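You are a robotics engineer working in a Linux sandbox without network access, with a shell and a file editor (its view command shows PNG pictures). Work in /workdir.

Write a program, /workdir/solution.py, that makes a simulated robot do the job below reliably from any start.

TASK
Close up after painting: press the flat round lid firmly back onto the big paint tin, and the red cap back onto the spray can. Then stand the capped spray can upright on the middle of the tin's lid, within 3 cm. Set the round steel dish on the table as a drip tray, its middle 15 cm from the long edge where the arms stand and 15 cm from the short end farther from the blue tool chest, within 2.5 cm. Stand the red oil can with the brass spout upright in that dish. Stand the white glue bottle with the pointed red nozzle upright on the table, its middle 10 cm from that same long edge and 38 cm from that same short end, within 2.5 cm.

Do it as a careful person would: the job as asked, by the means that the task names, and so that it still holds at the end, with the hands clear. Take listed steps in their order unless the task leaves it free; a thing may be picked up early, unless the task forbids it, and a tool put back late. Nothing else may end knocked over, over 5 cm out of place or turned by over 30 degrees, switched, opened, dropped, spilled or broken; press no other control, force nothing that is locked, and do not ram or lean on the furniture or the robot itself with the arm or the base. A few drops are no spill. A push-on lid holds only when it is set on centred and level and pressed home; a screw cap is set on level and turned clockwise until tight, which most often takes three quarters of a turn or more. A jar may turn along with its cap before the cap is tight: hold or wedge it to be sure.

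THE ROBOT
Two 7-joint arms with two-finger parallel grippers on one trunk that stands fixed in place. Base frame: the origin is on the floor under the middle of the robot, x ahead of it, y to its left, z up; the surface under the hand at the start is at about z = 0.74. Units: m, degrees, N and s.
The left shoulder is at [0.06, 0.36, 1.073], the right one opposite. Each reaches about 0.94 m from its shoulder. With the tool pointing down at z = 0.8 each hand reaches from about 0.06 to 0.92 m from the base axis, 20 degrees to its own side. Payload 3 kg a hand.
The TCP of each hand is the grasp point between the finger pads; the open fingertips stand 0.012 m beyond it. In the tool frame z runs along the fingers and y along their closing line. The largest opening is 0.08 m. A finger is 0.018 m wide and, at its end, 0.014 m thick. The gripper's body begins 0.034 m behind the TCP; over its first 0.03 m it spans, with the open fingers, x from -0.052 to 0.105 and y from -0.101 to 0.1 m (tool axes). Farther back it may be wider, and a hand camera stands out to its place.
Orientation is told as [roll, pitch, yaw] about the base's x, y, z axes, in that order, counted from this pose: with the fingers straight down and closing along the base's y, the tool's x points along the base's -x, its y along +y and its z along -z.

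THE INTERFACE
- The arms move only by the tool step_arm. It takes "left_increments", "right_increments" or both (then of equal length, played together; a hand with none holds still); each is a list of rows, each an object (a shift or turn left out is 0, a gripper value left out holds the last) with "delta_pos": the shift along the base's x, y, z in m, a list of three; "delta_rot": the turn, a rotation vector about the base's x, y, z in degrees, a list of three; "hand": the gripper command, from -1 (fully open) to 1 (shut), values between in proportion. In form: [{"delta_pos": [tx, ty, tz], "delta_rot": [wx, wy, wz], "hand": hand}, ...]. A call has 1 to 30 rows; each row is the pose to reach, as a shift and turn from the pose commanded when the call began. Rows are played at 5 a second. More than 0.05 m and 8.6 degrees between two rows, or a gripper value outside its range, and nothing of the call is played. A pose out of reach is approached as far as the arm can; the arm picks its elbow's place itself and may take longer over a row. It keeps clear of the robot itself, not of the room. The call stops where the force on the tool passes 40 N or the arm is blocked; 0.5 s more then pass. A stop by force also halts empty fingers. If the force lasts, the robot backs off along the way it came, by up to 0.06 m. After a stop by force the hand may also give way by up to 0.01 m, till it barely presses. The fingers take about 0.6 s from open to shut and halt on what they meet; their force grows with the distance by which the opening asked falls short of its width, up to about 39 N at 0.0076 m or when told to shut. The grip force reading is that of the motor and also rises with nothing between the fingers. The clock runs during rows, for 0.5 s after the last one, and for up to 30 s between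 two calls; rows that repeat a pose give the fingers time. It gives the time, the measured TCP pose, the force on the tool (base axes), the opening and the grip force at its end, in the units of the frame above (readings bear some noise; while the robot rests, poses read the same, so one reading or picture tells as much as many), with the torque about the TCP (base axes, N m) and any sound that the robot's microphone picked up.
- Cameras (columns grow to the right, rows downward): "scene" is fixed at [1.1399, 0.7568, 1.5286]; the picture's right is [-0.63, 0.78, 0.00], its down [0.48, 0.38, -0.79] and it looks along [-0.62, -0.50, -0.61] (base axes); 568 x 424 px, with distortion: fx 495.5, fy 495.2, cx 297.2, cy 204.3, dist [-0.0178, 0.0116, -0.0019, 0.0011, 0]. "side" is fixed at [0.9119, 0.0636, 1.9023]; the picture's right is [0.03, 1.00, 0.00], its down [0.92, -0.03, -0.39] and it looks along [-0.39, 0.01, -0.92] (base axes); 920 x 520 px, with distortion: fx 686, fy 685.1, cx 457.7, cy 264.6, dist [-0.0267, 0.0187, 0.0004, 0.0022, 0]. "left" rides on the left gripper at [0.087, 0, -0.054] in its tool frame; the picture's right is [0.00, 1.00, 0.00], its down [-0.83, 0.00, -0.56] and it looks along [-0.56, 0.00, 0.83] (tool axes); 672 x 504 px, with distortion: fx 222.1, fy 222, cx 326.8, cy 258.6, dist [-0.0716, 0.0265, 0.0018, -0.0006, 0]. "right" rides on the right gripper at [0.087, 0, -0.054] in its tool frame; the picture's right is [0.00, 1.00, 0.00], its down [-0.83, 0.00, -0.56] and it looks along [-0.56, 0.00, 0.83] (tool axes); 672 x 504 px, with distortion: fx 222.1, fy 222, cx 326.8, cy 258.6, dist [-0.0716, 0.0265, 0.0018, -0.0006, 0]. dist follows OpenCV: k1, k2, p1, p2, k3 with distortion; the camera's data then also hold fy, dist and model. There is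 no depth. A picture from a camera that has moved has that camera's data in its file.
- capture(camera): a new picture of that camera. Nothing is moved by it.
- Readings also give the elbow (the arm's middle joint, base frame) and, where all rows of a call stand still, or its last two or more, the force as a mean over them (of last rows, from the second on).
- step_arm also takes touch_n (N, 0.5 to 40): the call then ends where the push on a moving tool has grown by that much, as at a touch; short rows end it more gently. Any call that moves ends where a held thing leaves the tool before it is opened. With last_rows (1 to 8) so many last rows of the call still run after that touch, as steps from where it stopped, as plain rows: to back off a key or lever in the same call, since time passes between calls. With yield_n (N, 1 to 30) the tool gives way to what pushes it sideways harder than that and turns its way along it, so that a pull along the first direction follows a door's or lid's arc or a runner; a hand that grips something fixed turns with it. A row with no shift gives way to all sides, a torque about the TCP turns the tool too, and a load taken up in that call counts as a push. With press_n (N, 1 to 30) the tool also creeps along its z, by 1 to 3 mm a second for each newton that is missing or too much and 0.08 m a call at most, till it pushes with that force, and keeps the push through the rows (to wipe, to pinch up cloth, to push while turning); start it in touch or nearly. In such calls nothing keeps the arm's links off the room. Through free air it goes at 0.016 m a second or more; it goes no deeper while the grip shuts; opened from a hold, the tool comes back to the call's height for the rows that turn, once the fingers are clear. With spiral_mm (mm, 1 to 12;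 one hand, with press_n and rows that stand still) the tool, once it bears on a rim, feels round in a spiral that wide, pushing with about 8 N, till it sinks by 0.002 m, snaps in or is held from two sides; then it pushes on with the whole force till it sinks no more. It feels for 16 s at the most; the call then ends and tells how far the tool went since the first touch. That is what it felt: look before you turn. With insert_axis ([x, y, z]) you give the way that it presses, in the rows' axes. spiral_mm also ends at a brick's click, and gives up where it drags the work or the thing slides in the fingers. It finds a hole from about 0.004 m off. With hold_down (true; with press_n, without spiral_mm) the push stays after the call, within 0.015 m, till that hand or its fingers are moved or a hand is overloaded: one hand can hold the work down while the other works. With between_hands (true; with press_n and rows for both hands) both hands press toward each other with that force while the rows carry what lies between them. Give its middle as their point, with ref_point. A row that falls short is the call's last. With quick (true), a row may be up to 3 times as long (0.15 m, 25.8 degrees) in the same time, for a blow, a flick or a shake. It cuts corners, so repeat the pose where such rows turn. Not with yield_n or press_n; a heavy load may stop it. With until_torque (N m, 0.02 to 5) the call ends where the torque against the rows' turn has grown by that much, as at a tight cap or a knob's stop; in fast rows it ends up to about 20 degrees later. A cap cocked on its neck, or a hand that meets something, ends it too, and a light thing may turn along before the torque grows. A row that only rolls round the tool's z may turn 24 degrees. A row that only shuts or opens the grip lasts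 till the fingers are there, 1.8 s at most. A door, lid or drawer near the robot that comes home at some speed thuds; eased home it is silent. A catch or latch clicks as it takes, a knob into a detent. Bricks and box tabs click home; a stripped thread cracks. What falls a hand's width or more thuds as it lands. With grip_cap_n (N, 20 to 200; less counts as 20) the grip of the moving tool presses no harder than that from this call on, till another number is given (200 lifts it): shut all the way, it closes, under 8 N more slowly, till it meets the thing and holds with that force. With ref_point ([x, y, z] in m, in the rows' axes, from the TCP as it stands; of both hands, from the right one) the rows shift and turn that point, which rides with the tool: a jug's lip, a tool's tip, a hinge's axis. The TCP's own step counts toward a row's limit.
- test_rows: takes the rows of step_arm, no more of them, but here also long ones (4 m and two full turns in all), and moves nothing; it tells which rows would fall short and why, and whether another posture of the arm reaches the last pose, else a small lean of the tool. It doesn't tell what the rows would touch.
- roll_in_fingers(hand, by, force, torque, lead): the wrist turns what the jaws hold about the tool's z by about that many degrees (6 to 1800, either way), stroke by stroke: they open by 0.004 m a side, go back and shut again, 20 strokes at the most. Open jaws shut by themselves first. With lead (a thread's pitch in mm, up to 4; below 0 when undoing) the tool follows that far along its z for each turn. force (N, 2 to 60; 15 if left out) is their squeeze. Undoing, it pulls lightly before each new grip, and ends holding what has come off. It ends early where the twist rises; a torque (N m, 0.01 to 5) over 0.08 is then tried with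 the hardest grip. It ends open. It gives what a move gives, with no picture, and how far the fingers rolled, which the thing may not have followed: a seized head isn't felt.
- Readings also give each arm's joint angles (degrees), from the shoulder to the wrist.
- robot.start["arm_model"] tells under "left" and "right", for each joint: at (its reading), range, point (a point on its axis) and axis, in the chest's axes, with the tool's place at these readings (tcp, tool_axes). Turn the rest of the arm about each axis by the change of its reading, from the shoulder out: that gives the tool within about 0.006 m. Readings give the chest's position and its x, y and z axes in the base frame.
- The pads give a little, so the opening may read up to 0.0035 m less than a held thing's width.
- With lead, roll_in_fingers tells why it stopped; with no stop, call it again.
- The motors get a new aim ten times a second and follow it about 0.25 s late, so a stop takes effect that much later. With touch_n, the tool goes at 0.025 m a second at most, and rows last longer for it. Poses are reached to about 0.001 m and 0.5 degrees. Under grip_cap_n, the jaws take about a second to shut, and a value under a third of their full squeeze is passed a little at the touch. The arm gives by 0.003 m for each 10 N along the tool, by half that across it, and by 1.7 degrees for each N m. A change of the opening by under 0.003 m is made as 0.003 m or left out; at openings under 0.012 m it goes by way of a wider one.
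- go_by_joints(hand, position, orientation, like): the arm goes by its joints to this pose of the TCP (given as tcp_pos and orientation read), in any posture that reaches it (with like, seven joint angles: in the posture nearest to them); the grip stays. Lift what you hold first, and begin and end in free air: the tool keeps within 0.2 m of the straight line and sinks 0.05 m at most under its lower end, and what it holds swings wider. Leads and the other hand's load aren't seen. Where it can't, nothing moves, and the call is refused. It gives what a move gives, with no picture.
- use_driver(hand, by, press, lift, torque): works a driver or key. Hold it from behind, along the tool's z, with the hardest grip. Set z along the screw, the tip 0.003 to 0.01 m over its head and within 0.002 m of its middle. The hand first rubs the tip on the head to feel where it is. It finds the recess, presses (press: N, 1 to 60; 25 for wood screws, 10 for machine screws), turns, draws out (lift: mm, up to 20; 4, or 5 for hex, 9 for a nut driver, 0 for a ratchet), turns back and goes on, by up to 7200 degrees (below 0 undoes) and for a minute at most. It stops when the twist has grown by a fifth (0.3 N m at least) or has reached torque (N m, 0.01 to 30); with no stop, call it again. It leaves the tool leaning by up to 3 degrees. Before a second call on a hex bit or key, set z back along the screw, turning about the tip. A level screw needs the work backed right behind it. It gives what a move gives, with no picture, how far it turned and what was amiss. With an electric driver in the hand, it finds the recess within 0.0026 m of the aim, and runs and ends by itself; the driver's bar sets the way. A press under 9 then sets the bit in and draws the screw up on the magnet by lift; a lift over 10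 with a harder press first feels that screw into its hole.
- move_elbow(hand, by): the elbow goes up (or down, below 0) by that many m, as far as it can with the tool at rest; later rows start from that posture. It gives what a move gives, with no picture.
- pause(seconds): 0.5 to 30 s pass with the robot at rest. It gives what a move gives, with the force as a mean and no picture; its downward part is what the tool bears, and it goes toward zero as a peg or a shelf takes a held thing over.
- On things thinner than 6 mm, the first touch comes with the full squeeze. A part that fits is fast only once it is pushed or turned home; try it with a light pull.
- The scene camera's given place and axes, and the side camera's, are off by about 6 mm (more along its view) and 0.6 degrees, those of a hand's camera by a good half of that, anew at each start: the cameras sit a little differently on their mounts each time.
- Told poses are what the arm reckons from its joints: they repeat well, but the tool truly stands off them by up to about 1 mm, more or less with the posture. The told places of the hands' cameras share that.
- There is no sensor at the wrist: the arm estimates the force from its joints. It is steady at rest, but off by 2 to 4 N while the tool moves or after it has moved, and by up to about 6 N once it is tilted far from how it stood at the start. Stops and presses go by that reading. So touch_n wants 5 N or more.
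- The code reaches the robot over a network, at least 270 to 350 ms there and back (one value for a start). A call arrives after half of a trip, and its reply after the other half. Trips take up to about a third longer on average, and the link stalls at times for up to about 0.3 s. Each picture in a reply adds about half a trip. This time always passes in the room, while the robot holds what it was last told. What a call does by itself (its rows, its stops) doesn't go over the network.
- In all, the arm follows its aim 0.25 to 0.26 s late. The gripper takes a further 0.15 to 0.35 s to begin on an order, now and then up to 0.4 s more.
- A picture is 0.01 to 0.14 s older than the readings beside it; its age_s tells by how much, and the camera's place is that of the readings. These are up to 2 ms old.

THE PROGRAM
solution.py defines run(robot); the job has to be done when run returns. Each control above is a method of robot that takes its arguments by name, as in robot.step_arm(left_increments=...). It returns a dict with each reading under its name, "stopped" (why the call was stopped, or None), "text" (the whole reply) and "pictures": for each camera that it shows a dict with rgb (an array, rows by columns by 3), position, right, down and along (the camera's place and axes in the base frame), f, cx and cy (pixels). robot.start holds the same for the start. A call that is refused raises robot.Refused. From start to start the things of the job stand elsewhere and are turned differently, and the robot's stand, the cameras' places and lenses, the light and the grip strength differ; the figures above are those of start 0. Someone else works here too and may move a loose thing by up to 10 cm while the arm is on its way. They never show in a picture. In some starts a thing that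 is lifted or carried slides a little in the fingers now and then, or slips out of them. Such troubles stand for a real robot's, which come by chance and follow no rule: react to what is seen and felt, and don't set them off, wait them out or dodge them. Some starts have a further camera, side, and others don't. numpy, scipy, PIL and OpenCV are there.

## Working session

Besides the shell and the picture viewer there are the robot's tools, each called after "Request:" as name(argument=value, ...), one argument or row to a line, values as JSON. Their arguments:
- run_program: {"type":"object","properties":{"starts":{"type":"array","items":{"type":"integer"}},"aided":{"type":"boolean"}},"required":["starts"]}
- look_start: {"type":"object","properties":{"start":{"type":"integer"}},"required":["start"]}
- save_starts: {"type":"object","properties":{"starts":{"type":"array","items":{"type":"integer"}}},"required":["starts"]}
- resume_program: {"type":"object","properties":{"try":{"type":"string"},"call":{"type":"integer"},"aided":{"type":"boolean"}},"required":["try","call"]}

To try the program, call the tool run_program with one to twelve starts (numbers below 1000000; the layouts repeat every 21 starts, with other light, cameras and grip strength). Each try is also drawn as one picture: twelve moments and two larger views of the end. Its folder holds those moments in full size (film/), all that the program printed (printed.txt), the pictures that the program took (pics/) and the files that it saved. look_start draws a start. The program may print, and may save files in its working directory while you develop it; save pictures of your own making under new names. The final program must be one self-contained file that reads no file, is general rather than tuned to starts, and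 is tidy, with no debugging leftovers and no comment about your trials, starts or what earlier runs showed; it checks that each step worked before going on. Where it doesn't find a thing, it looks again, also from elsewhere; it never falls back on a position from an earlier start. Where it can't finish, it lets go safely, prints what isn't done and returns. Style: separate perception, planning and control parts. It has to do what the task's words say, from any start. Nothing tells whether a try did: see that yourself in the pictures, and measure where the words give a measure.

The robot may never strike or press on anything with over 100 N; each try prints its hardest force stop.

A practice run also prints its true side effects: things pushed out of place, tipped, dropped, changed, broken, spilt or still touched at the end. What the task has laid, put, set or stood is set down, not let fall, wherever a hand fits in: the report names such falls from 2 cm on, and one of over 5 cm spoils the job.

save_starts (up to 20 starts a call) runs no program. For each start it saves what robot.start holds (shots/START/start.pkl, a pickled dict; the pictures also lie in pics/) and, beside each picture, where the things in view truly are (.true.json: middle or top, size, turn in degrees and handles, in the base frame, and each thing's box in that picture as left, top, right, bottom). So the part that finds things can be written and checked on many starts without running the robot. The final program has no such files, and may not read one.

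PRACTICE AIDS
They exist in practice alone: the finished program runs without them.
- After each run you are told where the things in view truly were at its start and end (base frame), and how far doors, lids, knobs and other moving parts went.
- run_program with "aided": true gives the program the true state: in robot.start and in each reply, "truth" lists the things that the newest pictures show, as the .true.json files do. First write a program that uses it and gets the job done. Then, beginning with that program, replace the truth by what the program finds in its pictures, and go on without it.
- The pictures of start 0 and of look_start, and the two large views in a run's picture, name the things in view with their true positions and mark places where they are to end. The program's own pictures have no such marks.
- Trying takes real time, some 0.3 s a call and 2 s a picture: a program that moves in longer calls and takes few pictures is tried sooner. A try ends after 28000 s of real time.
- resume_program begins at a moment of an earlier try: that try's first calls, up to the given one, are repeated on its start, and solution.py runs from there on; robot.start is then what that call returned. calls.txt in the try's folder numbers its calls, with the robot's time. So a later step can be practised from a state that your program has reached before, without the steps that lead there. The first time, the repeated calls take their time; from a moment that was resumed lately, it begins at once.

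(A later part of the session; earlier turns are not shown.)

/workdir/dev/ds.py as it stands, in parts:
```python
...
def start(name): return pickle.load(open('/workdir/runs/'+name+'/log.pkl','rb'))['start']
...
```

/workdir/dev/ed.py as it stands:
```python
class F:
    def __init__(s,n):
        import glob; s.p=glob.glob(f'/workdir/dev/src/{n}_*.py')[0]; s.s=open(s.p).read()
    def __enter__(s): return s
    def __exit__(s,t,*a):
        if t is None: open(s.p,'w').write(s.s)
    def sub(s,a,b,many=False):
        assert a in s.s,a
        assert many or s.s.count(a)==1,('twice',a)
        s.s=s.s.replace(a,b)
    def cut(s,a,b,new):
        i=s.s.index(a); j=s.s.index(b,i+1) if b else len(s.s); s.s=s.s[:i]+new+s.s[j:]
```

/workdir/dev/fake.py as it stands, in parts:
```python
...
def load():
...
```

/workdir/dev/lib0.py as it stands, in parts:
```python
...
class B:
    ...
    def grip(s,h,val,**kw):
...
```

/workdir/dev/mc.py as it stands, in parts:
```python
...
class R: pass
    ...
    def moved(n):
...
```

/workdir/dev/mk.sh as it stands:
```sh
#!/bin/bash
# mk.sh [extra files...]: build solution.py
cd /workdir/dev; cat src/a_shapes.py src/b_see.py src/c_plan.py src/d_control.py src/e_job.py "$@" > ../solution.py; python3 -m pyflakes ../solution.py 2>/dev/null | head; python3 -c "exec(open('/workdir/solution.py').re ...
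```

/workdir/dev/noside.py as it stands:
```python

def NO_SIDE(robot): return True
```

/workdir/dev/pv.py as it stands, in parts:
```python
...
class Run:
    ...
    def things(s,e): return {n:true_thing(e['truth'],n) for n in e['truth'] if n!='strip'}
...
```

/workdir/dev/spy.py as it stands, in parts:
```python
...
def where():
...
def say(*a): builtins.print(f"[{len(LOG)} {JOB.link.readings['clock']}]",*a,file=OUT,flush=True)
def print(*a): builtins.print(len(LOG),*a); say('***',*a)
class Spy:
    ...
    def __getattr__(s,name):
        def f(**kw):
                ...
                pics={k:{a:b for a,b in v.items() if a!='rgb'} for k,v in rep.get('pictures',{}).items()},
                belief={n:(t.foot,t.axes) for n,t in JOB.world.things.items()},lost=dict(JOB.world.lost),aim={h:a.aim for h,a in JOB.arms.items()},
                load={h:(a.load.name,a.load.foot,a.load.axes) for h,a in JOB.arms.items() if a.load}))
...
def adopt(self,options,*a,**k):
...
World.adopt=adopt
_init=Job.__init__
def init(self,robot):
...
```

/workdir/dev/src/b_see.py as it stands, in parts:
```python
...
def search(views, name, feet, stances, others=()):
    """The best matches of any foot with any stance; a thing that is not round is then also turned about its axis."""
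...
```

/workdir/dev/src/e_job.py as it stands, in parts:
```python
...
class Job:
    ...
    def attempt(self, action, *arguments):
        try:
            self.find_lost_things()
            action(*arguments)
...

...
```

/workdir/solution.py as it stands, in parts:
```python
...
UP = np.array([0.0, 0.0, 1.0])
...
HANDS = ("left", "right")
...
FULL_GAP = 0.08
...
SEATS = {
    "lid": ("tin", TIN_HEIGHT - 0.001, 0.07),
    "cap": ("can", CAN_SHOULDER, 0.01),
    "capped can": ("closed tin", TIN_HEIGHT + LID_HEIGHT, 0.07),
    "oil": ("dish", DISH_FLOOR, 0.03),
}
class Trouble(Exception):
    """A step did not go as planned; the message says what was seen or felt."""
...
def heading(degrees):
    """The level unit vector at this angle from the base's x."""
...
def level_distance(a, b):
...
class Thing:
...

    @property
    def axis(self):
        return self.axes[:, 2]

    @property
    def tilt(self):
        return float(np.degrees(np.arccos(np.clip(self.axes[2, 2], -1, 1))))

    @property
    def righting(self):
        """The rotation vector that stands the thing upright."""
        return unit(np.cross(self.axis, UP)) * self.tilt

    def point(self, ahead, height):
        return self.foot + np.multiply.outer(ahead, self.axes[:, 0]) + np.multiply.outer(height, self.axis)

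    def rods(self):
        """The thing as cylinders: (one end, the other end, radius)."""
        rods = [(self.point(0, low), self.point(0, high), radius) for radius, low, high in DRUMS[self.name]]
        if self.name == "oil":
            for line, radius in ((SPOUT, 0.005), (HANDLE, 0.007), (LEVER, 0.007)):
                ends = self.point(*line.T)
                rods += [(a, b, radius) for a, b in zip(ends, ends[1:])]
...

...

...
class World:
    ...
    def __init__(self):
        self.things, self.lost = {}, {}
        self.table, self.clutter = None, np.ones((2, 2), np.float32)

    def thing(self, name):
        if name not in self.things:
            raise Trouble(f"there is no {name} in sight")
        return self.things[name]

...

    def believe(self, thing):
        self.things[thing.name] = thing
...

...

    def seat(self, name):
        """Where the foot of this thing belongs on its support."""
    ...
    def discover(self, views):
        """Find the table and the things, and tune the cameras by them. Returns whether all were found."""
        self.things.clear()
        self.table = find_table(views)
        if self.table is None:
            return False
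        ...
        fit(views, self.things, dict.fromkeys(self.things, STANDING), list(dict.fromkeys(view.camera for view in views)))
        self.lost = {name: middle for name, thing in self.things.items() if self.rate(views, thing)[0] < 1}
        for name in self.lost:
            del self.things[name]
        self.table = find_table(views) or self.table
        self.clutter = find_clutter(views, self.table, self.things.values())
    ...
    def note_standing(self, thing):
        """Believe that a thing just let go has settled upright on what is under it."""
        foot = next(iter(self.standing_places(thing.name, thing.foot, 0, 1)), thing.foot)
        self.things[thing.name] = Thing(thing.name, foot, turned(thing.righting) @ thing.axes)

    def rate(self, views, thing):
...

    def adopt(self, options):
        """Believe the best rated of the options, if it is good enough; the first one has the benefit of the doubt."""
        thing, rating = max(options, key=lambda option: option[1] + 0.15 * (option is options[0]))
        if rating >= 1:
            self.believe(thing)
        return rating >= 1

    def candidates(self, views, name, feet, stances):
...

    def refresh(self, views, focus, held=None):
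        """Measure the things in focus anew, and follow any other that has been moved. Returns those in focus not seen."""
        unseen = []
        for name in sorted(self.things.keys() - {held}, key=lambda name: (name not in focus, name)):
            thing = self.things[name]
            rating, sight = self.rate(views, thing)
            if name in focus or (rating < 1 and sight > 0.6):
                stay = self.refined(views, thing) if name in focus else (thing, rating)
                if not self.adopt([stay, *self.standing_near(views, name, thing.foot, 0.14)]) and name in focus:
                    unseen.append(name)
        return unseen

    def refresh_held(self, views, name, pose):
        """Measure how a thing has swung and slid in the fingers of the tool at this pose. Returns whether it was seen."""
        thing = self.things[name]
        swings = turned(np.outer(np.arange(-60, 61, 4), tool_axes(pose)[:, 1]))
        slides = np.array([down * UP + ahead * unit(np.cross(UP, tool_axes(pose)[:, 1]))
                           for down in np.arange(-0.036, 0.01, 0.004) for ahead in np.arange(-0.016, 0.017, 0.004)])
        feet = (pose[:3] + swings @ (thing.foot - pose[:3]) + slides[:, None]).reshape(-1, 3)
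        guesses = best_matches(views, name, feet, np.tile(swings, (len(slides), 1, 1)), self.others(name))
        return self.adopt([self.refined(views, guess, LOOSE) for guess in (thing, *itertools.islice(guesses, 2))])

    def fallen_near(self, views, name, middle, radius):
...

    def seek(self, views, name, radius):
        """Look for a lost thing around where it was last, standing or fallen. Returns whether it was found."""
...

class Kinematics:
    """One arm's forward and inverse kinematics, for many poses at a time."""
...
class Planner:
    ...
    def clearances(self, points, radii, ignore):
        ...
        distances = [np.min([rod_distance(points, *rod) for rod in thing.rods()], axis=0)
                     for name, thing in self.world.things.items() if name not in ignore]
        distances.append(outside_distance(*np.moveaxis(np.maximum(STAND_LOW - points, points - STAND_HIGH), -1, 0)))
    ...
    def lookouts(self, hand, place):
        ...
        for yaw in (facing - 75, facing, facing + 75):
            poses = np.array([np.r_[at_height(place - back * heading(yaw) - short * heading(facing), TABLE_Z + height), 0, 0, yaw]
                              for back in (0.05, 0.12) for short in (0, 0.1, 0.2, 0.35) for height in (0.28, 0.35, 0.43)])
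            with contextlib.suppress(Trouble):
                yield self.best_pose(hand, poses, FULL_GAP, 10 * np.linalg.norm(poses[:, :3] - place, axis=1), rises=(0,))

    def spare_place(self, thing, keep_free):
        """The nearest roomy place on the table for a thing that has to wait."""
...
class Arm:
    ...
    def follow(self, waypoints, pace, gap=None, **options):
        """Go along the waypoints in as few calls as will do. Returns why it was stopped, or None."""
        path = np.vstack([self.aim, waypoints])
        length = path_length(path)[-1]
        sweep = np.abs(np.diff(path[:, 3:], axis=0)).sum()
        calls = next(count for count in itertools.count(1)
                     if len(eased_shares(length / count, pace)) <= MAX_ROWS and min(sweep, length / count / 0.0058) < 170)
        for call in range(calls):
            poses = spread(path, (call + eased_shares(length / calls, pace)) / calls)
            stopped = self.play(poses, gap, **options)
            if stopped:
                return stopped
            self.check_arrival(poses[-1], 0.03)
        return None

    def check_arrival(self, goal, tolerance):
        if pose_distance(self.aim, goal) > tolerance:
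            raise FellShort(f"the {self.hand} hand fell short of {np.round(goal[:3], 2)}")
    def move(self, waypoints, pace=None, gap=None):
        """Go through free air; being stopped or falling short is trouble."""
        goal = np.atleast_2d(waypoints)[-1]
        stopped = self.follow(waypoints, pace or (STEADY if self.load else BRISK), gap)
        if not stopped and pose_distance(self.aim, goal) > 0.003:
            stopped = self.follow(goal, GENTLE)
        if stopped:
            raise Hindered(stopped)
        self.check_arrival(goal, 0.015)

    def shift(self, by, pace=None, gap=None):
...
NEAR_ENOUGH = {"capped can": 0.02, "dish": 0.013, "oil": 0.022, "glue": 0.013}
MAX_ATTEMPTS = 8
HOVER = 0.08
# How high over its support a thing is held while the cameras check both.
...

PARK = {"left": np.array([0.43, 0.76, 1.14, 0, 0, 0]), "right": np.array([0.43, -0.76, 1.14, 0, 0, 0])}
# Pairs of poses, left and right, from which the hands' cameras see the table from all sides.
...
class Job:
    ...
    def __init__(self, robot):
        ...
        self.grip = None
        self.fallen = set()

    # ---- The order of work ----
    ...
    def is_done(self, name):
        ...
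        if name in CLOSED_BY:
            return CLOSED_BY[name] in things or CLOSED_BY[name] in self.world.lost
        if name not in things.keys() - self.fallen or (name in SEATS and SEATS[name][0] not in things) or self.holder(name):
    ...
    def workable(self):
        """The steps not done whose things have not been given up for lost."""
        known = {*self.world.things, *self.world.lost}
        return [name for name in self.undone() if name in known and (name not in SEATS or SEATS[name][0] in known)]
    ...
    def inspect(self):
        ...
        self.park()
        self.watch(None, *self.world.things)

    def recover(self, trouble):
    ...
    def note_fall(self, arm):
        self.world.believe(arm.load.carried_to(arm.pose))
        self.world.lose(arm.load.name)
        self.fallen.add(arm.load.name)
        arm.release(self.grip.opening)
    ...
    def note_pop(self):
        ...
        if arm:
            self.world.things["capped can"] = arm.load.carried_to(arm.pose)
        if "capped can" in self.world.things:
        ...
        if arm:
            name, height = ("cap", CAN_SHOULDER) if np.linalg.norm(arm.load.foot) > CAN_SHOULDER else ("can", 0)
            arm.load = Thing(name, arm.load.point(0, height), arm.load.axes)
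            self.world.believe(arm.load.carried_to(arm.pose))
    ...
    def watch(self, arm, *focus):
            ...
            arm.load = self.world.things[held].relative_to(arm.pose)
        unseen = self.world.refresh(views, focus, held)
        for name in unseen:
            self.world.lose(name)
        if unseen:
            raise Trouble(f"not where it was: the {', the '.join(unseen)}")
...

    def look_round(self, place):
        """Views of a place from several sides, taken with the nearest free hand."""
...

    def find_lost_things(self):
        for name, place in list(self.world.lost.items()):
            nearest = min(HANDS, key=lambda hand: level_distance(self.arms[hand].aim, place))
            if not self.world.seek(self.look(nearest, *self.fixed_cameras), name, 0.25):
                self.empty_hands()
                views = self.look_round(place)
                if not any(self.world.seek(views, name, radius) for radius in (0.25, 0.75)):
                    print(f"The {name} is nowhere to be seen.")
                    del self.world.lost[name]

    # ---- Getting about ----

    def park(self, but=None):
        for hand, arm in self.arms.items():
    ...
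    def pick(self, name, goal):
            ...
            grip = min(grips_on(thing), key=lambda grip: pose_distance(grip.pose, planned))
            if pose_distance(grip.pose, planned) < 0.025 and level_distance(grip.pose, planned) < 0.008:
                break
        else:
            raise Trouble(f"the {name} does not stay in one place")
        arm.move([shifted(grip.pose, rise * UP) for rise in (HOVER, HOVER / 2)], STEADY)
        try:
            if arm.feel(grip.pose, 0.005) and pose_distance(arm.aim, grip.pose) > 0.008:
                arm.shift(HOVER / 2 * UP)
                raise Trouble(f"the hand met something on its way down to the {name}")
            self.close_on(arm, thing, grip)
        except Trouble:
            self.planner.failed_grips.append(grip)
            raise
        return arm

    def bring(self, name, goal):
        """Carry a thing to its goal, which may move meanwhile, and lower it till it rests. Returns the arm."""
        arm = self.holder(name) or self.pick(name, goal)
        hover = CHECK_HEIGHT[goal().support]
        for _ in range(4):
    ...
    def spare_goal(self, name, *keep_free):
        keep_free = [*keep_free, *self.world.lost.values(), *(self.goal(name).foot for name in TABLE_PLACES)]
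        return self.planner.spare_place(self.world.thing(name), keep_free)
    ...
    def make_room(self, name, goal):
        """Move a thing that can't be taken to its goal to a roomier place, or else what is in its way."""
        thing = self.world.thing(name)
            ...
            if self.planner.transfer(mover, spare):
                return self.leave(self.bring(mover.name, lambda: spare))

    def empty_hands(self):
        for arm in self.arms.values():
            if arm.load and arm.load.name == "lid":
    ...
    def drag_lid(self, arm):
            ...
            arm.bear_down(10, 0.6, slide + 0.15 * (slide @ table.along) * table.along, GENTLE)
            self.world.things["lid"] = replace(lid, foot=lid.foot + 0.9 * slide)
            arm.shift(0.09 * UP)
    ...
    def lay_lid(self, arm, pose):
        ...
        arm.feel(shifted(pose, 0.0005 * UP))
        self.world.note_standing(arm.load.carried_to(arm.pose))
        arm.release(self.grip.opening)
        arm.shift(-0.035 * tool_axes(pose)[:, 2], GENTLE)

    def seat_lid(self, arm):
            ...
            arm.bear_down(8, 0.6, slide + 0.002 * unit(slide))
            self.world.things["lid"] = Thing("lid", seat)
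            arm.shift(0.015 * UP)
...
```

View /workdir/runs/025_start34/film.png

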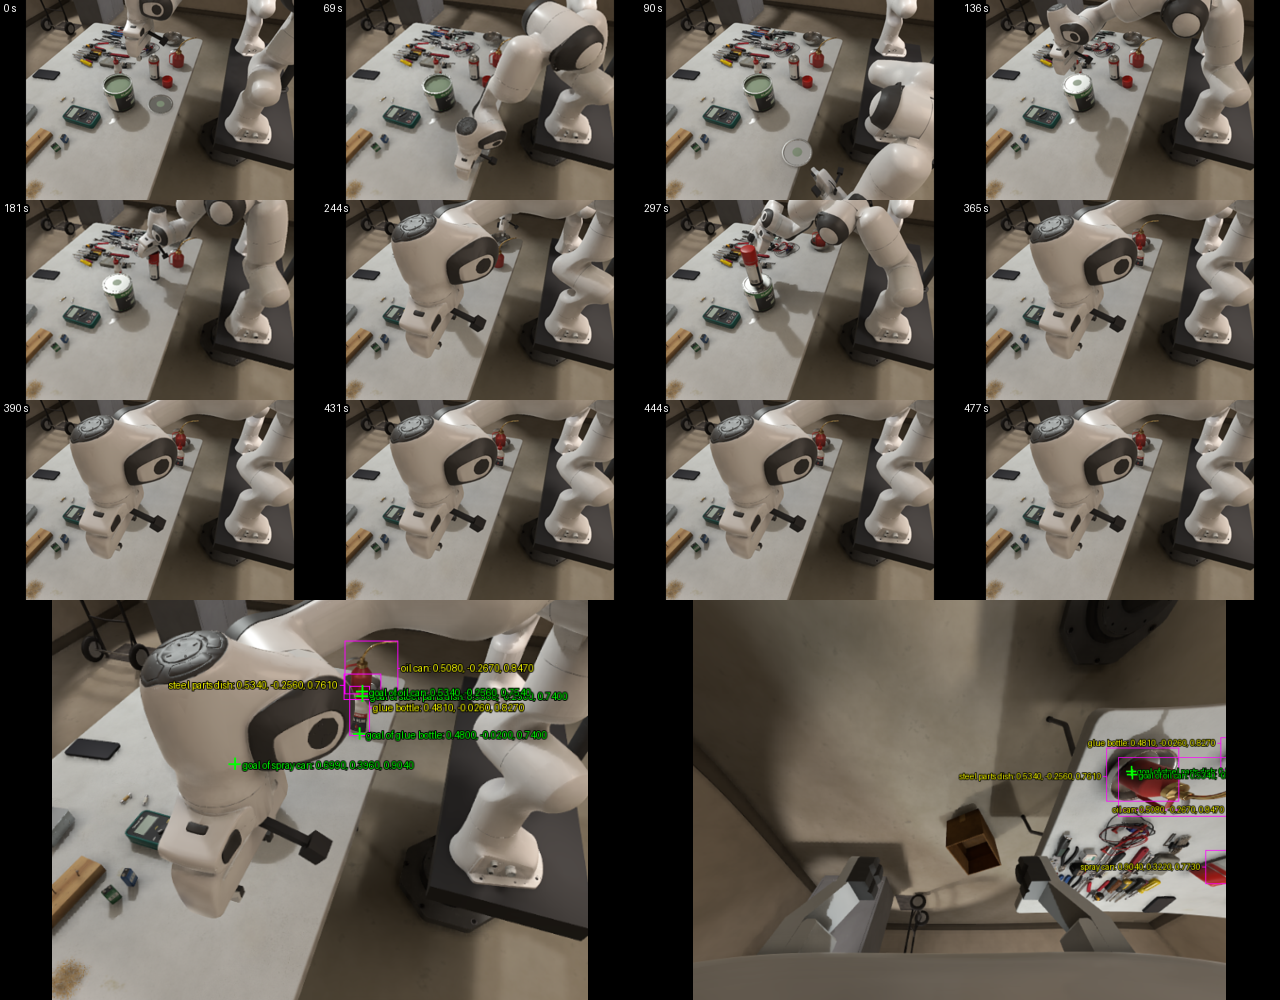

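```bash
cd /workdir/dev; python3 - <<'E'
import glob,pickle,numpy as np,os
np.set_printoptions(precision=2,suppress=True,linewidth=200)
S={}
for p in glob.glob('/workdir/shots/*/start.pkl'):
    s=pickle.load(open(p,'rb')); S[int(p.split('/')[-2])]={k:(np.array(v['position']),np.array(v['along'])) for k,v in s['pictures'].items() if k in('scene','side')}
for d in glob.glob('/workdir/runs/016*'):
    L=pickle.load(open(d+'/log.pkl','rb')); c={}
    for e in L['log']:
        for k,v in e['pics'].items():
            if k in('scene','side'): c[k]=(np.array(v['position']),np.array(v['along']))
    S[int(d.split('start')[1])]=c
for n in sorted(S): print(n,*[f"{k} {v[0]}" for k,v in sorted(S[n].items())])
E
python3 lg.py 025_start19 112 132 right dish | cut -c1-190; grep -n "^\[1[12][0-9]" /workdir/runs/025_start19/say.txt | cut -c1-170; grep -h "inspect" /workdir/runs/02[45]*/say.txt | awk '{print $4,$5,$6,$7}' | sed 's/True//; s/\[//; s/,//g' | awk '{ if ($2 ~ /^[a-z]+$/) print $1, $3; else print $1,$2}' | sort -k1,1 -k2,2n | awk '{a[$1]=a[$1]" "$2} END{for(k in a) print k,a[k]}'
```

```text
0 scene [1.14 0.76 1.53] side [0.91 0.06 1.9 ]
1 scene [ 1.04 -0.26  1.81] side [1.1  0.32 2.25]
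2 scene [0.97 0.84 1.67] side [0.57 0.31 1.99]
3 scene [1.14 0.58 1.77] side [ 0.74 -0.11  1.96]
4 scene [1.04 1.18 1.86] side [0.57 0.35 1.99]
5 scene [ 1.06 -0.32  1.78] side [0.68 0.18 2.02]
6 scene [1.39 0.41 2.08] side [0.71 0.33 2.  ]
7 scene [1.35 0.66 1.61] side [0.89 0.31 1.99]
8 scene [1.09 0.74 1.73] side [0.78 0.22 2.01]
9 scene [0.59 0.81 1.8 ] side [0.8  0.26 2.01]
10 scene [0.48 0.85 1.79] side [0.43 0.21 1.99]
11 scene [1.2  0.28 1.79] side [ 0.58 -0.09  2.  ]
12 scene [ 1.13 -0.35  1.72] side [0.8  0.23 1.97]
13 scene [0.54 0.86 1.75] side [0.76 0.24 1.98]
14 scene [1.28 0.43 1.59] side [ 0.39 -0.19  1.92]
15 scene [1.1  0.46 1.74] side [0.5  0.27 2.02]
16 scene [ 1.18 -0.11  1.67] side [0.52 0.01 2.  ]
17 scene [1.04 0.92 1.57] side [0.81 0.   1.97]
18 scene [0.98 0.87 1.57] side [0.93 0.06 1.94]
19 scene [1.29 0.76 2.06] side [0.73 0.32 2.01]
20 scene [1.29 0.68 2.09] side [ 0.83 -0.2   1.95]
21 scene [0.75 0.88 1.67] side [0.66 0.33 1.96]
22 scene [1.41 0.04 1.6 ] side [0.8  0.33 1.97]
23 scene [1.14 0.87 2.03] side [0.89 0.25 1.93]
24 scene [0.97 0.97 1.57] side [0.79 0.   1.97]
25 scene [1.05 0.88 1.61] side [0.57 0.07 1.99]
26 scene [1.3  0.65 1.53] side [ 0.66 -0.08  2.  ]
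27 scene [1.3  0.13 1.74] side [0.54 0.   2.01]
28 scene [1.11 0.7  1.77] side [1.06 0.02 1.95]
29 scene [1.17 0.75 1.67] side [0.63 0.42 2.01]
30 scene [1.25 0.95 1.93] side [0.29 0.39 1.96]
31 scene [0.88 1.   1.58] side [ 0.8  -0.12  1.92]
32 scene [1.08 0.97 1.99] side [0.89 0.02 1.96]
33 scene [1.42 0.14 1.61] side [0.77 0.36 1.96]
34 scene [0.25 0.98 1.56] side [0.95 0.12 1.92]
35 scene [ 1.07 -0.11  1.77] side [0.94 0.34 2.26]
36 scene [ 1.24 -0.37  1.54] side [0.75 0.36 1.96]
37 scene [ 1.3  -0.22  1.47] side [0.02 0.07 1.92]
38 scene [0.46 0.94 1.68] side [0.84 0.23 2.01]
39 scene [ 1.21 -0.19  1.73] side [0.64 0.12 2.01]
40 scene [1.39 0.62 2.07] side [0.97 0.08 1.97]
41 scene [0.84 0.83 1.76] side [0.82 0.13 2.01]
42 scene [0.91 1.16 1.83] side [0.73 0.37 1.94]
43 scene [1.24 0.13 1.78] side [0.49 0.41 1.97]
44 scene [1.03 0.6  1.79] side [0.22 0.02 1.92]
45 scene [1.1  0.63 1.77] side [0.63 0.63 2.3 ]
46 scene [1.19 0.16 1.8 ] side [0.61 0.34 1.99]
47 scene [1.09 0.66 1.72] side [0.69 0.24 2.02]
48 scene [1.29 0.48 1.67] side [0.37 0.04 2.  ]
49 scene [1.27 0.53 1.75] side [1.22 0.03 2.26]
50 scene [0.74 1.25 1.9 ] side [0.95 0.34 1.96]
51 scene [ 1.4  -0.12  2.11] side [0.81 0.06 2.01]
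112 left_=1 [0.4303, -0.7601, 1.1402] [0.1, -0.2, -0.1] 0.08  [0.623, -0.331, 0.761] 0 *
113 left_=6 [0.4302, -0.7601, 1.1402] [0.1, -0.2, 0.0] 0.08  [0.623, -0.331, 0.761] 0 *
116 left_=18 [0.4302, -0.76, 1.1402] [-0.1, 0.0, -0.1] 0.08  [0.623, -0.331, 0.761] 0 *
117 right=18 [0.6061, -0.2627, 0.8518] [-0.4, 0.0, 1.2] 0.0363  [0.623, -0.331, 0.761] 0 *
120 right=4 [0.6057, -0.2628, 0.8121] [0.2, 1.7, 2.4] 0.0363  [0.648, -0.273, 0.761] 0 *
121 right=9 touch=6.0 [0.6071, -0.2631, 0.7744] [1.1, 2.0, 6.0] 0.0363  [0.649, -0.255, 0.77] 14 *
122 right=1 [0.6062, -0.2636, 0.7724] [0.1, 3.0, 1.1] 0.0  [0.654, -0.253, 0.761] 0 *
123 right=1 [0.6077, -0.2633, 0.7758] [1.6, 1.5, 6.2] 0.0355  [0.653, -0.248, 0.761] 0 *
124 right=14 [0.6193, -0.3995, 1.1931] [-0.8, 0.1, -0.2] 0.0359  [0.651, -0.248, 0.761] 0 *
125 hand=right [0.6184, -0.4001, 1.1931] [-0.4, 0.1, 0.1] 0.0359  [0.651, -0.248, 0.761] 0 *
126 right=12 [0.6237, -0.4, 0.8517] [-2.2, 0.6, -0.7] 0.0359  [0.651, -0.248, 0.761] 0 *
129 right=6 [0.6514, -0.3158, 0.851] [-1.5, 0.0, -0.8] 0.0359  [0.651, -0.248, 0.761] 0 *
132 right=4 [0.6517, -0.3167, 0.812] [-0.5, 1.4, 0.4] 0.0359  [0.651, -0.248, 0.761] 0 *
21:[115 264.5] leave capped can True [1.92, 1.92, 1.12, 1.12] [0.8952 0.3459 0.9005] tilt 0 d [-0.8  0.8 -0. ]
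22:[119 275.3] bring/pick dish True [1.62, 1.62, 1.59, 0.56] [ 0.6237 -0.3304  0.74  ] tilt 0 d [0.1 0.3 0. ]
23:[123 283.9] *** Trouble: the fingers shut to 0 mm, which is no hold on the dish
24:[125 287.8]     go_by_joints bring/pick/reach_for [] [7.5, -0.4, -11.5, 100.8, -0.2, 79.8, -4.2] from [7.5, -0.2, -11.5, 100.7, -0.1, 79.9, -4.2]
25:[128 292.6] bring/pick dish True [-0.08, 1.62, 1.62, 1.39] [ 0.6516 -0.2467  0.74  ] tilt 0 d [27.9 83.7  0. ]
oil  False False False 1.25 1.31 1.35 1.39 1.44 1.44 1.46 1.47 1.48 1.5 1.6 1.61 1.62 1.65 1.72 1.88
inspect/park/go  ]
dish  False False False 1.23 1.31 1.37 1.4 1.41 1.43 1.54 1.58 1.62 1.63 1.65 1.7 1.75 1.76 1.96 2.01
glue  False 1.06 1.11 1.61 1.63 1.66 1.69 1.71 1.73 1.79 1.79 1.85 1.85 1.91 1.92 1.92 1.94 2.05 2.1
closed  False False False 1.14 1.17 1.28 1.41 1.41 1.48 1.52 1.59 1.85 2.03 2.08 2.13 2.2 2.28 2.39 2.39
capped  False 1.25 1.26 1.76 1.76 1.77 1.82 1.91 1.94 1.95 1.97 1.97 1.97 1.98 1.99 2.0 2.0 2.1 2.11
```

```bash
cd /workdir/dev; python3 - <<'E'
import glob,re,numpy as np
for p in sorted(glob.glob('/workdir/runs/0[12][0-9]*/say.txt')):
    if int(p.split('/')[-2][:3])<12: continue
    for l in open(p):
        m=re.search(r'd \[(.*)\]',l)
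        if m and ' True ' in l:
            d=np.array(m.group(1).split(),float)
            if np.linalg.norm(d[:2])>22: print(p.split('/')[-2],l.strip()[:150])
E
grep -h "find_lost" /workdir/runs/0{16,23,24}*/say.txt | grep -v "go_by\|heard" | cut -c1-170 | sed 's/find_lost_things//' | head -50
```

```text
012_start16 [28 75.9] close_tin/drag_lid lid True [0.0, 1.6] [0.3206 0.671  0.74  ] tilt 0 d [ 3.5 48.   0. ]
012_start17 [27 67.6] close_tin/drag_lid lid True [0.05, 1.89] [0.5541 0.5423 0.74  ] tilt 0 d [  38.1 -130.8   -0. ]
012_start17 [34 81.0] close_tin/drag_lid lid True [1.27, 1.82] [0.5271 0.6652 0.74  ] tilt 0 d [ 14.7 -21.1  -0. ]
012_start19 [28 70.7] close_tin/drag_lid lid True [0.04, 1.55] [0.5156 0.7183 0.74  ] tilt 0 d [ 1.9 46.  -0. ]
012_start20 [28 73.6] close_tin/drag_lid lid True [0.23, 1.52] [0.4704 0.685  0.74  ] tilt 0 d [ 4.5 38.9  0. ]
016_start40 [28 73.9] close_tin/drag_lid lid True [0.09, 1.59, 1.6, 1.4] [0.5194 0.7248 0.74  ] tilt 0 d [ 2.2 52.   0. ]
016_start41 [30 81.8] close_tin/drag_lid lid True [-0.03, 1.72, 1.69, 1.07] [0.4726 0.6836 0.74  ] tilt 0 d [ 5.5 38.5  0. ]
016_start42 [28 74.1] close_tin/drag_lid lid True [0.78, 1.54, 1.53, 0.95] [0.4214 0.6181 0.74  ] tilt 0 d [ 5.4 25.6 -0. ]
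016_start43 [28 74.1] close_tin/drag_lid lid True [0.09, 1.61, 1.6, 1.34] [0.4653 0.6912 0.74  ] tilt 0 d [ 1.6 46.6  0. ]
016_start44 [30 80.7] close_tin/drag_lid lid True [0.27, 1.54, 1.54, 1.23] [0.4658 0.6787 0.74  ] tilt 0 d [-0.3 36.5  0. ]
016_start45 [28 72.2] close_tin/drag_lid lid True [0.37, 1.52, 1.52, 1.18] [0.4684 0.678  0.74  ] tilt 0 d [ 2.3 36.   0. ]
016_start46 [28 74.2] close_tin/drag_lid lid True [0.33, 1.62, 1.61, 1.15] [0.4635 0.6764 0.74  ] tilt 0 d [ 1.5 34.1  0. ]
016_start47 [28 72.7] close_tin/drag_lid lid True [0.27, 1.78, 1.78, 1.38] [0.4156 0.6305 0.74  ] tilt 0 d [ 0.5 37.9  0. ]
016_start48 [30 79.7] close_tin/drag_lid lid True [0.64, 1.6, 1.59, 1.15] [0.4204 0.6241 0.74  ] tilt 0 d [ 3.2 32.6  0. ]
016_start49 [28 76.4] close_tin/drag_lid lid True [0.04, 1.48, 1.41, 1.48] [0.5404 0.641  0.74  ] tilt 0 d [ 25.5 -30.9  -0. ]
016_start50 [28 72.2] close_tin/drag_lid lid True [0.13, 1.56, 1.3, 1.12] [0.4662 0.6779 0.74  ] tilt 0 d [ 0.2 35.9  0. ]
016_start51 [28 76.7] close_tin/drag_lid lid True [0.16, 1.63, 1.63, 1.48] [0.4687 0.6875 0.74  ] tilt 0 d [ 2.7 42.2  0. ]
023_start0 [28 74.7] close_tin/drag_lid lid True [0.21, 1.55, 1.55, 1.18] [0.4181 0.6305 0.74  ] tilt 0 d [ 1.  37.5  0. ]
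023_start1 [28 76.1] close_tin/drag_lid lid True [0.04, 1.6, 1.6, 1.34] [0.4968 0.5862 0.74  ] tilt 0 d [ 29.9 -58.2   0. ]
023_start2 [28 74.8] close_tin/drag_lid lid True [0.56, 1.45, 1.46, 1.45] [0.4676 0.6727 0.74  ] tilt 0 d [ 1.4 30.7 -0. ]
023_start2 [149 295.1] bring capped can True [0.65, 1.78] [0.7997 0.3759 0.9311] tilt 17 d [ 25.9 -31.1   0.4]
023_start2 [228 457.4] bring glue True [0.52, 1.25] [0.4291 0.0492 0.8179] tilt 49 d [-104.    25.    48.3]
023_start3 [28 76.2] close_tin/drag_lid lid True [0.23, 1.66, 1.65, 1.29] [0.4666 0.6784 0.74  ] tilt 0 d [ 1.5 36.1  0. ]
023_start4 [31 83.8] close_tin/drag_lid lid True [0.27, 1.51, 1.48, 1.42] [0.4664 0.6781 0.74  ] tilt 0 d [ 1.2 36.3  0. ]
023_start5 [30 81.9] close_tin/drag_lid lid True [0.68, 1.7, 1.7, 1.7] [0.4201 0.6231 0.74  ] tilt 0 d [ 3.  30.5  0. ]
023_start7 [28 75.7] close_tin/drag_lid lid True [0.86, 1.39, 1.38, 1.09] [0.5106 0.7002 0.74  ] tilt 0 d [-2.2 27.9 -0. ]
024_start1 [25 69.8] close_tin/drag_lid lid True [0.95, 1.44, 1.44, 1.11] [0.4843 0.6634 0.74  ] tilt 0 d [17.3 19.2 -0. ]
024_start10 [27 78.7] close_tin/drag_lid lid True [0.48, 1.1, 0.78, 0.64] [0.4716 0.6704 0.74  ] tilt 0 d [ 5.4 27.7 -0. ]
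024_start12 [27 75.2] close_tin/drag_lid lid True [0.97, 1.54, 1.54, 1.21] [0.4781 0.6432 0.74  ] tilt 0 d [13.1 19.8 -0. ]
024_start13 [25 72.0] close_tin/drag_lid lid True [0.42, 1.5, 0.91, 1.32] [0.4332 0.5642 0.74  ] tilt 0 d [ 15.9 -28.2   0. ]
024_start14 [25 74.2] close_tin/drag_lid lid True [0.49, 1.4, 1.03, 1.26] [0.4213 0.6243 0.74  ] tilt 0 d [ 4.2 32.4  0. ]
024_start15 [27 79.6] close_tin/drag_lid lid True [0.34, 1.55, 1.27, 1.51] [0.3229 0.6633 0.74  ] tilt 0 d [ 5.8 40.2  0. ]
024_start8 [25 72.4] close_tin/drag_lid lid True [1.08, 1.41, 1.2, 1.25] [0.4721 0.6648 0.74  ] tilt 0 d [ 5.1 22.3 -0. ]
024_start9 [28 79.9] close_tin/drag_lid lid True [0.81, 1.37, 0.92, 0.81] [0.4755 0.6668 0.74  ] tilt 0 d [10.5 21.3  0. ]
025_start10 [27 78.1] close_tin/drag_lid lid True [0.26, 1.16, 1.13, 0.79] [0.4695 0.6767 0.74  ] tilt 0 d [ 3.5 34.6 -0. ]
025_start16 [42 134.7] close_tin/drag_lid lid True [0.03, 1.56, 1.21, 1.56] [0.3221 0.6743 0.74  ] tilt 0 d [ 5.  51.8  0. ]
025_start17 [27 69.8] close_tin/drag_lid lid True [-0.09, 1.76, 1.75, 1.77] [0.5425 0.5727 0.74  ] tilt 0 d [  29.8 -100.6   -0. ]
025_start19 [25 71.9] close_tin/drag_lid lid True [0.07, 1.37, 1.31, 1.01] [0.515  0.7191 0.74  ] tilt 0 d [ 1.3 46.9 -0. ]
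025_start19 [128 292.6] bring/pick dish True [-0.08, 1.62, 1.62, 1.39] [ 0.6516 -0.2467  0.74  ] tilt 0 d [27.9 83.7  0. ]
025_start20 [25 72.3] close_tin/drag_lid lid True [0.35, 1.41, 1.04, 1.24] [0.4698 0.6848 0.74  ] tilt 0 d [ 4.  38.4  0. ]
025_start34 [25 72.4] close_tin/drag_lid lid True [0.35, 1.44, 0.79, 1.1] [0.4197 0.6241 0.74  ] tilt 0 d [ 3.5 32.6  0. ]
[86 174.1]  cap True [1.58, 1.32, 0.22] [0.6007 0.1796 0.74  ] tilt 0
[107 228.1]  can True [1.07, 0.51, 0.32, 0.66, 0.7, 0.57] [ 0.4439 -0.0592  0.74  ] tilt 0
[110 228.1]  cap True [1.03, 0.43, 0.43, 0.67, 0.75, 0.51] [ 0.4325 -0.0664  0.888 ] tilt 0
[209 416.1]  glue True [2.02, 2.02, 0.31] [0.6885 0.2329 0.74  ] tilt 0
[85 175.1]  cap True [1.51, 1.52, 1.51] [0.5486 0.2316 0.74  ] tilt 0
[104 209.9]  capped can True [1.76, 0.52, 1.76] [0.5693 0.1317 0.74  ] tilt 0
[158 301.2]  oil True [1.64, 1.3, 1.63] [0.5249 0.0047 0.74  ] tilt 0
[95 200.1]  cap False [0.2, 0.24, 0.06, 0.64, 0.65, 0.66, 0.29, 0.22, 0.12, 0.38, 0.1, 0.16, 0.35, 0.16, 0.1]
[111 245.0] /<genexpr> cap False [0.1, 0.15, 0.09, 0.55, 0.59, 0.66, 0.21, 0.16, 0.06, 0.22, 0.05, 0.05, 0.23, 0.09, -0.01]
[111 245.0] /<genexpr> cap False [0.33, 0.35, 0.29, 0.55, 0.59, 0.66, 0.21, 0.16, 0.06, 0.22, 0.05, 0.05, 0.23, 0.09, -0.01]
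[191 416.9]  glue True [0.44, 0.44, 0.18, 1.17, 0.82, 0.49] [0.7279 0.2126 0.7589] tilt 90
[207 456.4]  can True [1.35, 0.53, 0.38, 0.63, 0.47, 0.64] [0.4554 0.2279 0.74  ] tilt 0
[240 523.6]  glue True [0.33, 0.18, 0.24, 1.52, 0.9, 0.82] [ 0.4787 -0.0352  0.7583] tilt 89
[115 228.9]  capped can True [0.52, 0.07, 0.43, 1.63, 1.39, 1.0] [0.5393 0.1299 0.7711] tilt 91
[214 414.1]  glue True [0.03, 0.47, 0.45, 1.29, 0.08, 0.73] [0.7777 0.2043 0.762 ] tilt 91
[149 314.7]  oil True [1.91, 0.42, 0.27, 0.43, 0.51, 0.61, 0.02, 0.01, 0.01, -0.03, 0.01, 0.04, 0.06, -0.02, 0.31] [ 0.703  -0.0512  0.74  ] tilt 0
[184 392.8]  glue True [1.85, 0.39, 1.86, 0.71, 0.71, 0.56] [0.6203 0.0877 0.74  ] tilt 0
[151 310.2]  oil True [1.31, 1.31, 0.27, 0.62, 0.58, 0.39, 0.02, 0.04, 0.04, 0.05, 0.04, 0.05, 0.19, 0.13, 0.25] [ 0.7376 -0.0293  0.74  ] tilt 0
[113 247.2]  capped can True [0.4, 0.34, 0.34, 1.68, 1.9, 1.24] [ 0.4303 -0.0148  0.775 ] tilt 91
[97 196.5]  cap True [0.0, 0.09, 0.0, 1.02, 1.02, 0.63, 0.22, 0.18, 0.09, 0.22, 0.1, 0.17, 0.33, 0.17, 0.15] [ 0.44   -0.0397  0.772 ] tilt 91
[124 243.9]  cap False [0.0, 0.04, -0.01, 0.32, 0.3, 0.55, 0.2, 0.2, 0.1, 0.16, 0.2, 0.2, 0.32, 0.27, 0.24]
[136 279.4] /<genexpr> cap False [0.17, 0.06, 0.04, 0.59, 0.57, 0.6, 0.08, 0.16, 0.05, 0.19, 0.16, 0.08, 0.17, 0.17, 0.12]
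[136 279.4] /<genexpr> cap True [0.84, 0.81, 0.62, 1.57, 1.57, 1.3, 0.08, 0.16, 0.05, 0.19, 0.16, 0.08, 0.17, 0.17, 0.12] [0.7259 0.5895 0.77  ] tilt 89
[236 476.3]  glue True [0.58, 0.56, 0.36, 1.18, 0.62, 0.53] [0.9357 0.301  0.7593] tilt 91
[244 497.1]  glue True [0.52, 0.34, 0.3, 1.79, 1.64, 0.75] [0.9821 0.2726 0.762 ] tilt 91
[151 318.4]  oil True [1.7, 1.36, 1.59, 0.47, 0.51, 0.45, -0.0, 0.0, 0.0, -0.0, 0.0, 0.0, 0.01, 0.0, 0.0] [ 0.8401 -0.0074  0.74  ] tilt 0
[92 200.4]  capped can True [1.82, 1.87, 0.94, 0.88, 0.91, 0.65] [0.4851 0.0028 0.74  ] tilt 0
[94 212.7]  capped can True [1.6, 0.97, 0.54, 0.78, 0.76, 0.57] [0.5638 0.1229 0.74  ] tilt 0
```

```bash
cd /workdir/dev; python3 - <<'E'
from ed import F
with F('b') as f:
    f.sub('''        self.things, self.lost = {}, {}
''','''        self.things, self.lost = {}, {}
        self.unconfirmed = set()
''')
    f.cut('    def believe(self, thing)','    def seat(self','''    @property
    def obstacles(self):
        return {**self.lost, **self.things}

    def believe(self, thing):
        self.things[thing.name] = thing
        self.lost.pop(thing.name, None)
        self.unconfirmed.discard(thing.name)

    def lose(self, name):
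        """Stop trusting where a thing is; until it is found, its last place still counts as taken."""
        self.lost[name] = self.things.pop(name)

    def join(self, whole, body, cover):
        self.believe(replace(self.things.pop(body), name=whole))
        del self.things[cover]

    def split(self, whole, body, cover):
        if last := self.things.pop(whole, None) or self.lost.pop(whole, None):
            self.lost.update({name: replace(last, name=name) for name in (body, cover)})

''')
    f.sub('''        self.things.clear()
        self.table = find_table(views)
''','''        self.things, self.lost, self.table = {}, {}, find_table(views)
''')
    f.sub('''        self.lost = {name: middle for name, thing in self.things.items() if self.rate(views, thing)[0] < 1}
        for name in self.lost:
            del self.things[name]
''','''        for name in [name for name, thing in self.things.items() if self.rate(views, thing)[0] < 1]:
            self.lose(name)
''')
    f.sub('''        """Believe that a thing just let go has settled upright on what is under it."""
        foot = next(iter(self.standing_places(thing.name, thing.foot, 0, 1)), thing.foot)
        self.things[thing.name] = Thing(thing.name, foot, turned(thing.righting) @ thing.axes)
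''','''        """Expect a thing just let go to have settled upright on what is under it."""
        foot = next(iter(self.standing_places(thing.name, thing.foot, 0, 1)), thing.foot)
        self.believe(Thing(thing.name, foot, turned(thing.righting) @ thing.axes))
        self.unconfirmed.add(thing.name)
''')
    f.sub('''    def adopt(self, options):''','''    def adopt(self, options, least_rating=1.0):''')
    f.sub('''        if rating >= 1:
            self.believe(thing)
        return rating >= 1
''','''        if rating >= least_rating:
            self.believe(thing)
        return rating >= least_rating
''')
    f.cut('    def refresh(self','    def refresh_held','''    def refresh(self, views, focus, held=None):
        """Measure the things in focus anew, and follow any other that has been moved.

        It is trouble if a thing in focus is gone. One that was seen in its place before, and that
        is now hidden or shows only faintly, is taken to be there still.
        """
        gone = []
        for name in sorted(self.things.keys() - {held}, key=lambda name: (name not in focus, name)):
            thing = self.things[name]
            rating, sight = self.rate(views, thing)
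            in_view = sight > 0.6
            if name in focus or (rating < 1 and in_view):
                stay = self.refined(views, thing) if name in focus else (thing, rating)
                found = self.adopt([stay, *self.standing_near(views, name, thing.foot, 0.14)])
                if name in focus and not found and (name in self.unconfirmed or (in_view and stay[1] < 0.7)):
                    gone.append(name)
        for name in gone:
            self.lose(name)
        if gone:
            raise Trouble(f"not seen where expected: the {', the '.join(gone)}")

''')
    f.cut('    def seek(self',None,'''    def seek(self, views, name, radius, least_rating):
        """Look for a lost thing around where it was last, standing or fallen. Returns whether it was found."""
        last = self.lost[name]
        options = [self.refined(views, last), *self.standing_near(views, name, last.foot, radius)]
        if name not in ("tin", "closed tin", "lid", "dish"):
            options += self.fallen_near(views, name, last.foot, radius)
        return self.adopt(options, least_rating)


''')
with F('c') as f:
    f.sub('''class Kinematics:''','''class NoWay(Trouble):
    """No pose or route was found."""


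class Kinematics:''')
    f.sub('raise Trouble(','raise NoWay(',many=True)
    f.sub('for name, thing in self.world.things.items()','for name, thing in self.world.obstacles.items()',many=True)
    f.cut('''            poses = np.array([np.r_[at_height(place - back''','''    def spare_place''','''            poses = np.array([np.r_[place - back * heading(yaw) - short * heading(facing) + height * UP, 0, 0, yaw]
                              for back in (0.05, 0.12) for short in (0, 0.1, 0.2, 0.35) for height in (0.28, 0.35, 0.43)])
            distances = np.linalg.norm(poses[:, :3] - place, axis=1)
            with contextlib.suppress(NoWay):
                yield self.best_pose(hand, poses, FULL_GAP, 10 * distances, rises=(0,))

''')
with F('d') as f:
    f.sub('''        goal = np.atleast_2d(waypoints)[-1]
        stopped = self.follow(waypoints, pace or (STEADY if self.load else BRISK), gap)
        if not stopped and pose_distance(self.aim, goal) > 0.003:
            stopped = self.follow(goal, GENTLE)
        if stopped:
            raise Hindered(stopped)
        self.check_arrival(goal, 0.015)
''','''        path = np.vstack([self.aim, waypoints])
        stopped = self.follow(waypoints, pace or (STEADY if self.load else BRISK), gap)
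        if not stopped and pose_distance(self.aim, path[-1]) > 0.003:
            stopped = self.follow(path[-1], GENTLE)
        if stopped:
            self.back_off(path)
            raise Hindered(stopped)
        self.check_arrival(path[-1], 0.015)

    def back_off(self, path):
        """Go some way back along the path on which the hand was stopped."""
        trail = spread(path, np.linspace(0, 1, 200))
        trail = trail[np.argmin([pose_distance(pose, self.aim) for pose in trail])::-1]
        self.follow(trail[path_length(trail) < 0.08], GENTLE)
''')
with F('e') as f:
    f.sub('MAX_ATTEMPTS = 8\n','MAX_ATTEMPTS, MAX_HINDRANCES = 8, 4\n')
    f.sub('np.array([0.43, 0.76, 1.14, 0, 0, 0])','np.array([0.43, 0.76, 1.14, 0, 0, -35])')
    f.sub('np.array([0.43, -0.76, 1.14, 0, 0, 0])','np.array([0.43, -0.76, 1.14, 0, 0, 45])')
    f.sub('''        self.fallen = set()
''','''        self.fallen, self.abandoned = set(), set()
        self.hindrances = 0
''')
    f.sub('''            with contextlib.suppress(Trouble):
                self.recover(trouble)
            return False
''','''            self.hindrances += isinstance(trouble, Hindered)
            with contextlib.suppress(Trouble):
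                self.recover(trouble)
        if self.hindrances >= MAX_HINDRANCES:
            raise Trouble("the arms keep being stopped on their way")
        return False
''')
    f.sub('return CLOSED_BY[name] in things or CLOSED_BY[name] in self.world.lost','return CLOSED_BY[name] in self.world.obstacles')
    f.sub('known = {*self.world.things, *self.world.lost}','known = self.world.obstacles.keys() - self.abandoned')
    f.sub('''        self.watch(None, *self.world.things)
''','''        self.world.refresh(self.look(*self.cameras), list(self.world.things))
''')
    f.sub('''        self.world.believe(arm.load.carried_to(arm.pose))
        self.world.lose(arm.load.name)
''','''        self.world.note_standing(arm.load.carried_to(arm.pose))
        self.world.lose(arm.load.name)
''')
    f.cut('''            self.world.things["capped can"] = arm.load''','''        if arm:
            name, height''','''            self.world.note_standing(arm.load.carried_to(arm.pose))
        self.world.split("capped can", "can", "cap")
''')
    f.cut('''        unseen = self.world.refresh(views, focus, held)''','''    def look_round''','''        self.world.refresh(views, focus, held)
        return measured

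''')
    f.sub('''            with contextlib.suppress(Trouble):
                self.reach_for(arm, pose, FULL_GAP)''','''            with contextlib.suppress(NoWay):
                self.reach_for(arm, pose, FULL_GAP)''')
    f.cut('    def find_lost_things','    # ---- Getting about','''    def find_lost_things(self):
        """Look from where the hands are, then from all round; a quick look or a wide search must be surer."""
        for name in sorted(self.world.lost.keys() - self.abandoned, key=lambda name: (name in SEATS, name)):
            place = self.world.lost[name].foot
            nearest = min(HANDS, key=lambda hand: level_distance(self.arms[hand].aim, place))
            if not self.world.seek(self.look(nearest, *self.fixed_cameras), name, 0.25, 1.2):
                self.empty_hands()
                views = self.look_round(place)
                if not (self.world.seek(views, name, 0.25, 1.0) or self.world.seek(views, name, 0.75, 1.3)):
                    print(f"The {name} is nowhere to be seen.")
                    self.abandoned.add(name)

''')
    f.cut('''            if pose_distance(grip.pose, planned) < 0.025''','    def bring','''            if pose_distance(grip.pose, planned) < 0.025 and level_distance(grip.pose, planned) < 0.008:
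                arm.move([shifted(grip.pose, rise * UP) for rise in (HOVER, HOVER / 2)], STEADY)
                self.watch(arm, name)
                if level_distance(self.world.thing(name).foot, thing.foot) < 0.006:
                    self.grasp(arm, thing, grip)
                    return arm
        raise Trouble(f"the {name} does not stay in one place")

    def grasp(self, arm, thing, grip):
        try:
            if arm.feel(grip.pose, 0.005) and pose_distance(arm.aim, grip.pose) > 0.008:
                arm.shift(HOVER / 2 * UP)
                raise Trouble(f"the hand met something on its way down to the {thing.name}")
            self.close_on(arm, thing, grip)
        except Trouble:
            self.planner.failed_grips.append(grip)
            raise

''')
    f.sub('''[*keep_free, *self.world.lost.values(), *(self''','''[*keep_free, *(self''')
    f.sub('''                return self.leave(self.bring(mover.name, lambda: spare))
''','''                self.leave(self.bring(mover.name, lambda: spare))
                return
        self.world.refresh(self.look_round(thing.foot), [name])
''')
    f.sub('''to a roomier place, or else what is in its way."""''','''to a roomier place, or what is in its way; else look again."""''')
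    f.sub('''self.world.things["lid"] = replace(lid, foot=lid.foot + 0.9 * slide)''','''self.world.note_standing(Thing("lid", lid.foot + 0.9 * slide))''')
    f.sub('''self.world.things["lid"] = Thing("lid", seat)''','''self.world.note_standing(Thing("lid", seat))''')
E
sed -i 's/lost=dict(JOB.world.lost)/lost={n:t.foot for n,t in JOB.world.lost.items()}/' spy.py
python3 - <<'E'
s=open('/workdir/dev/spy.py').read()
s=s.replace('''_init=Job.__init__''','''_refresh=World.refresh
def refresh(self,views,focus,held=None):
    say(where(),'SIGHT',{n:tuple(round(float(x),2) for x in self.rate(views,self.things[n])) for n in focus if n in self.things and n!=held})
    return _refresh(self,views,focus,held)
World.refresh=refresh
_init=Job.__init__''')
open('/workdir/dev/spy.py','w').write(s)
E
./mk.sh spy.py noside.py; grep -n "lost" ../solution.py | head -30; cat moved.py
```

```text
1980 ../solution.py
617:        self.things, self.lost = {}, {}
631:        return {**self.lost, **self.things}
635:        self.lost.pop(thing.name, None)
640:        self.lost[name] = self.things.pop(name)
647:        if last := self.things.pop(whole, None) or self.lost.pop(whole, None):
648:            self.lost.update({name: replace(last, name=name) for name in (body, cover)})
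660:        self.things, self.lost, self.table = {}, {}, find_table(views)
671:        return not self.lost
763:        """Look for a lost thing around where it was last, standing or fallen. Returns whether it was found."""
764:        last = self.lost[name]
1488:            self.find_lost_things()
1517:        """The steps not done whose things have not been given up for lost."""
1621:    def find_lost_things(self):
1623:        for name in sorted(self.world.lost.keys() - self.abandoned, key=lambda name: (name in SEATS, name)):
1624:            place = self.world.lost[name].foot
1942:                belief={n:(t.foot,t.axes) for n,t in JOB.world.things.items()},lost={n:t.foot for n,t in JOB.world.lost.items()},aim={h:a.aim for h,a in JOB.arms.items()},
from lg import *
import ds,cv2,sys
for r in ds.runs(sys.argv[1]):
    L=load_log(r)['log']; prev={}; rd=None; out=[]
    for e in L:
        before=rd
        if 'left_tcp_pos' in e['rep']: rd=e['rep']
        for n in e['fresh']:
            if n=='strip': continue
            c=np.array(e['truth'][n]['centre'])
            if n in prev and np.linalg.norm(c-prev[n][0])>0.006 and before:
                d=min(np.linalg.norm(np.array(before[h+'_tcp_pos'])-prev[n][0]) for h in ('left','right'))
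                if d>0.1 and prev[n][1]>=e['n']-3: out.append((n,prev[n][1],e['n'],(c-prev[n][0]).round(3).tolist(),e['truth'][n]['yaw']-prev[n][2]))
            prev[n]=(c,e['n'],e['truth'][n]['yaw'])
    if out: print(r,out)
```

```bash
cd /workdir/dev; python3 - <<'E'
from ed import F
with F('b') as f:
    f.sub('key=lambda name: (name not in focus, name))','key=lambda name: (name not in focus, name in SEATS, name))')
E
./mk.sh spy.py noside.py
```

```text
1980 ../solution.py
```

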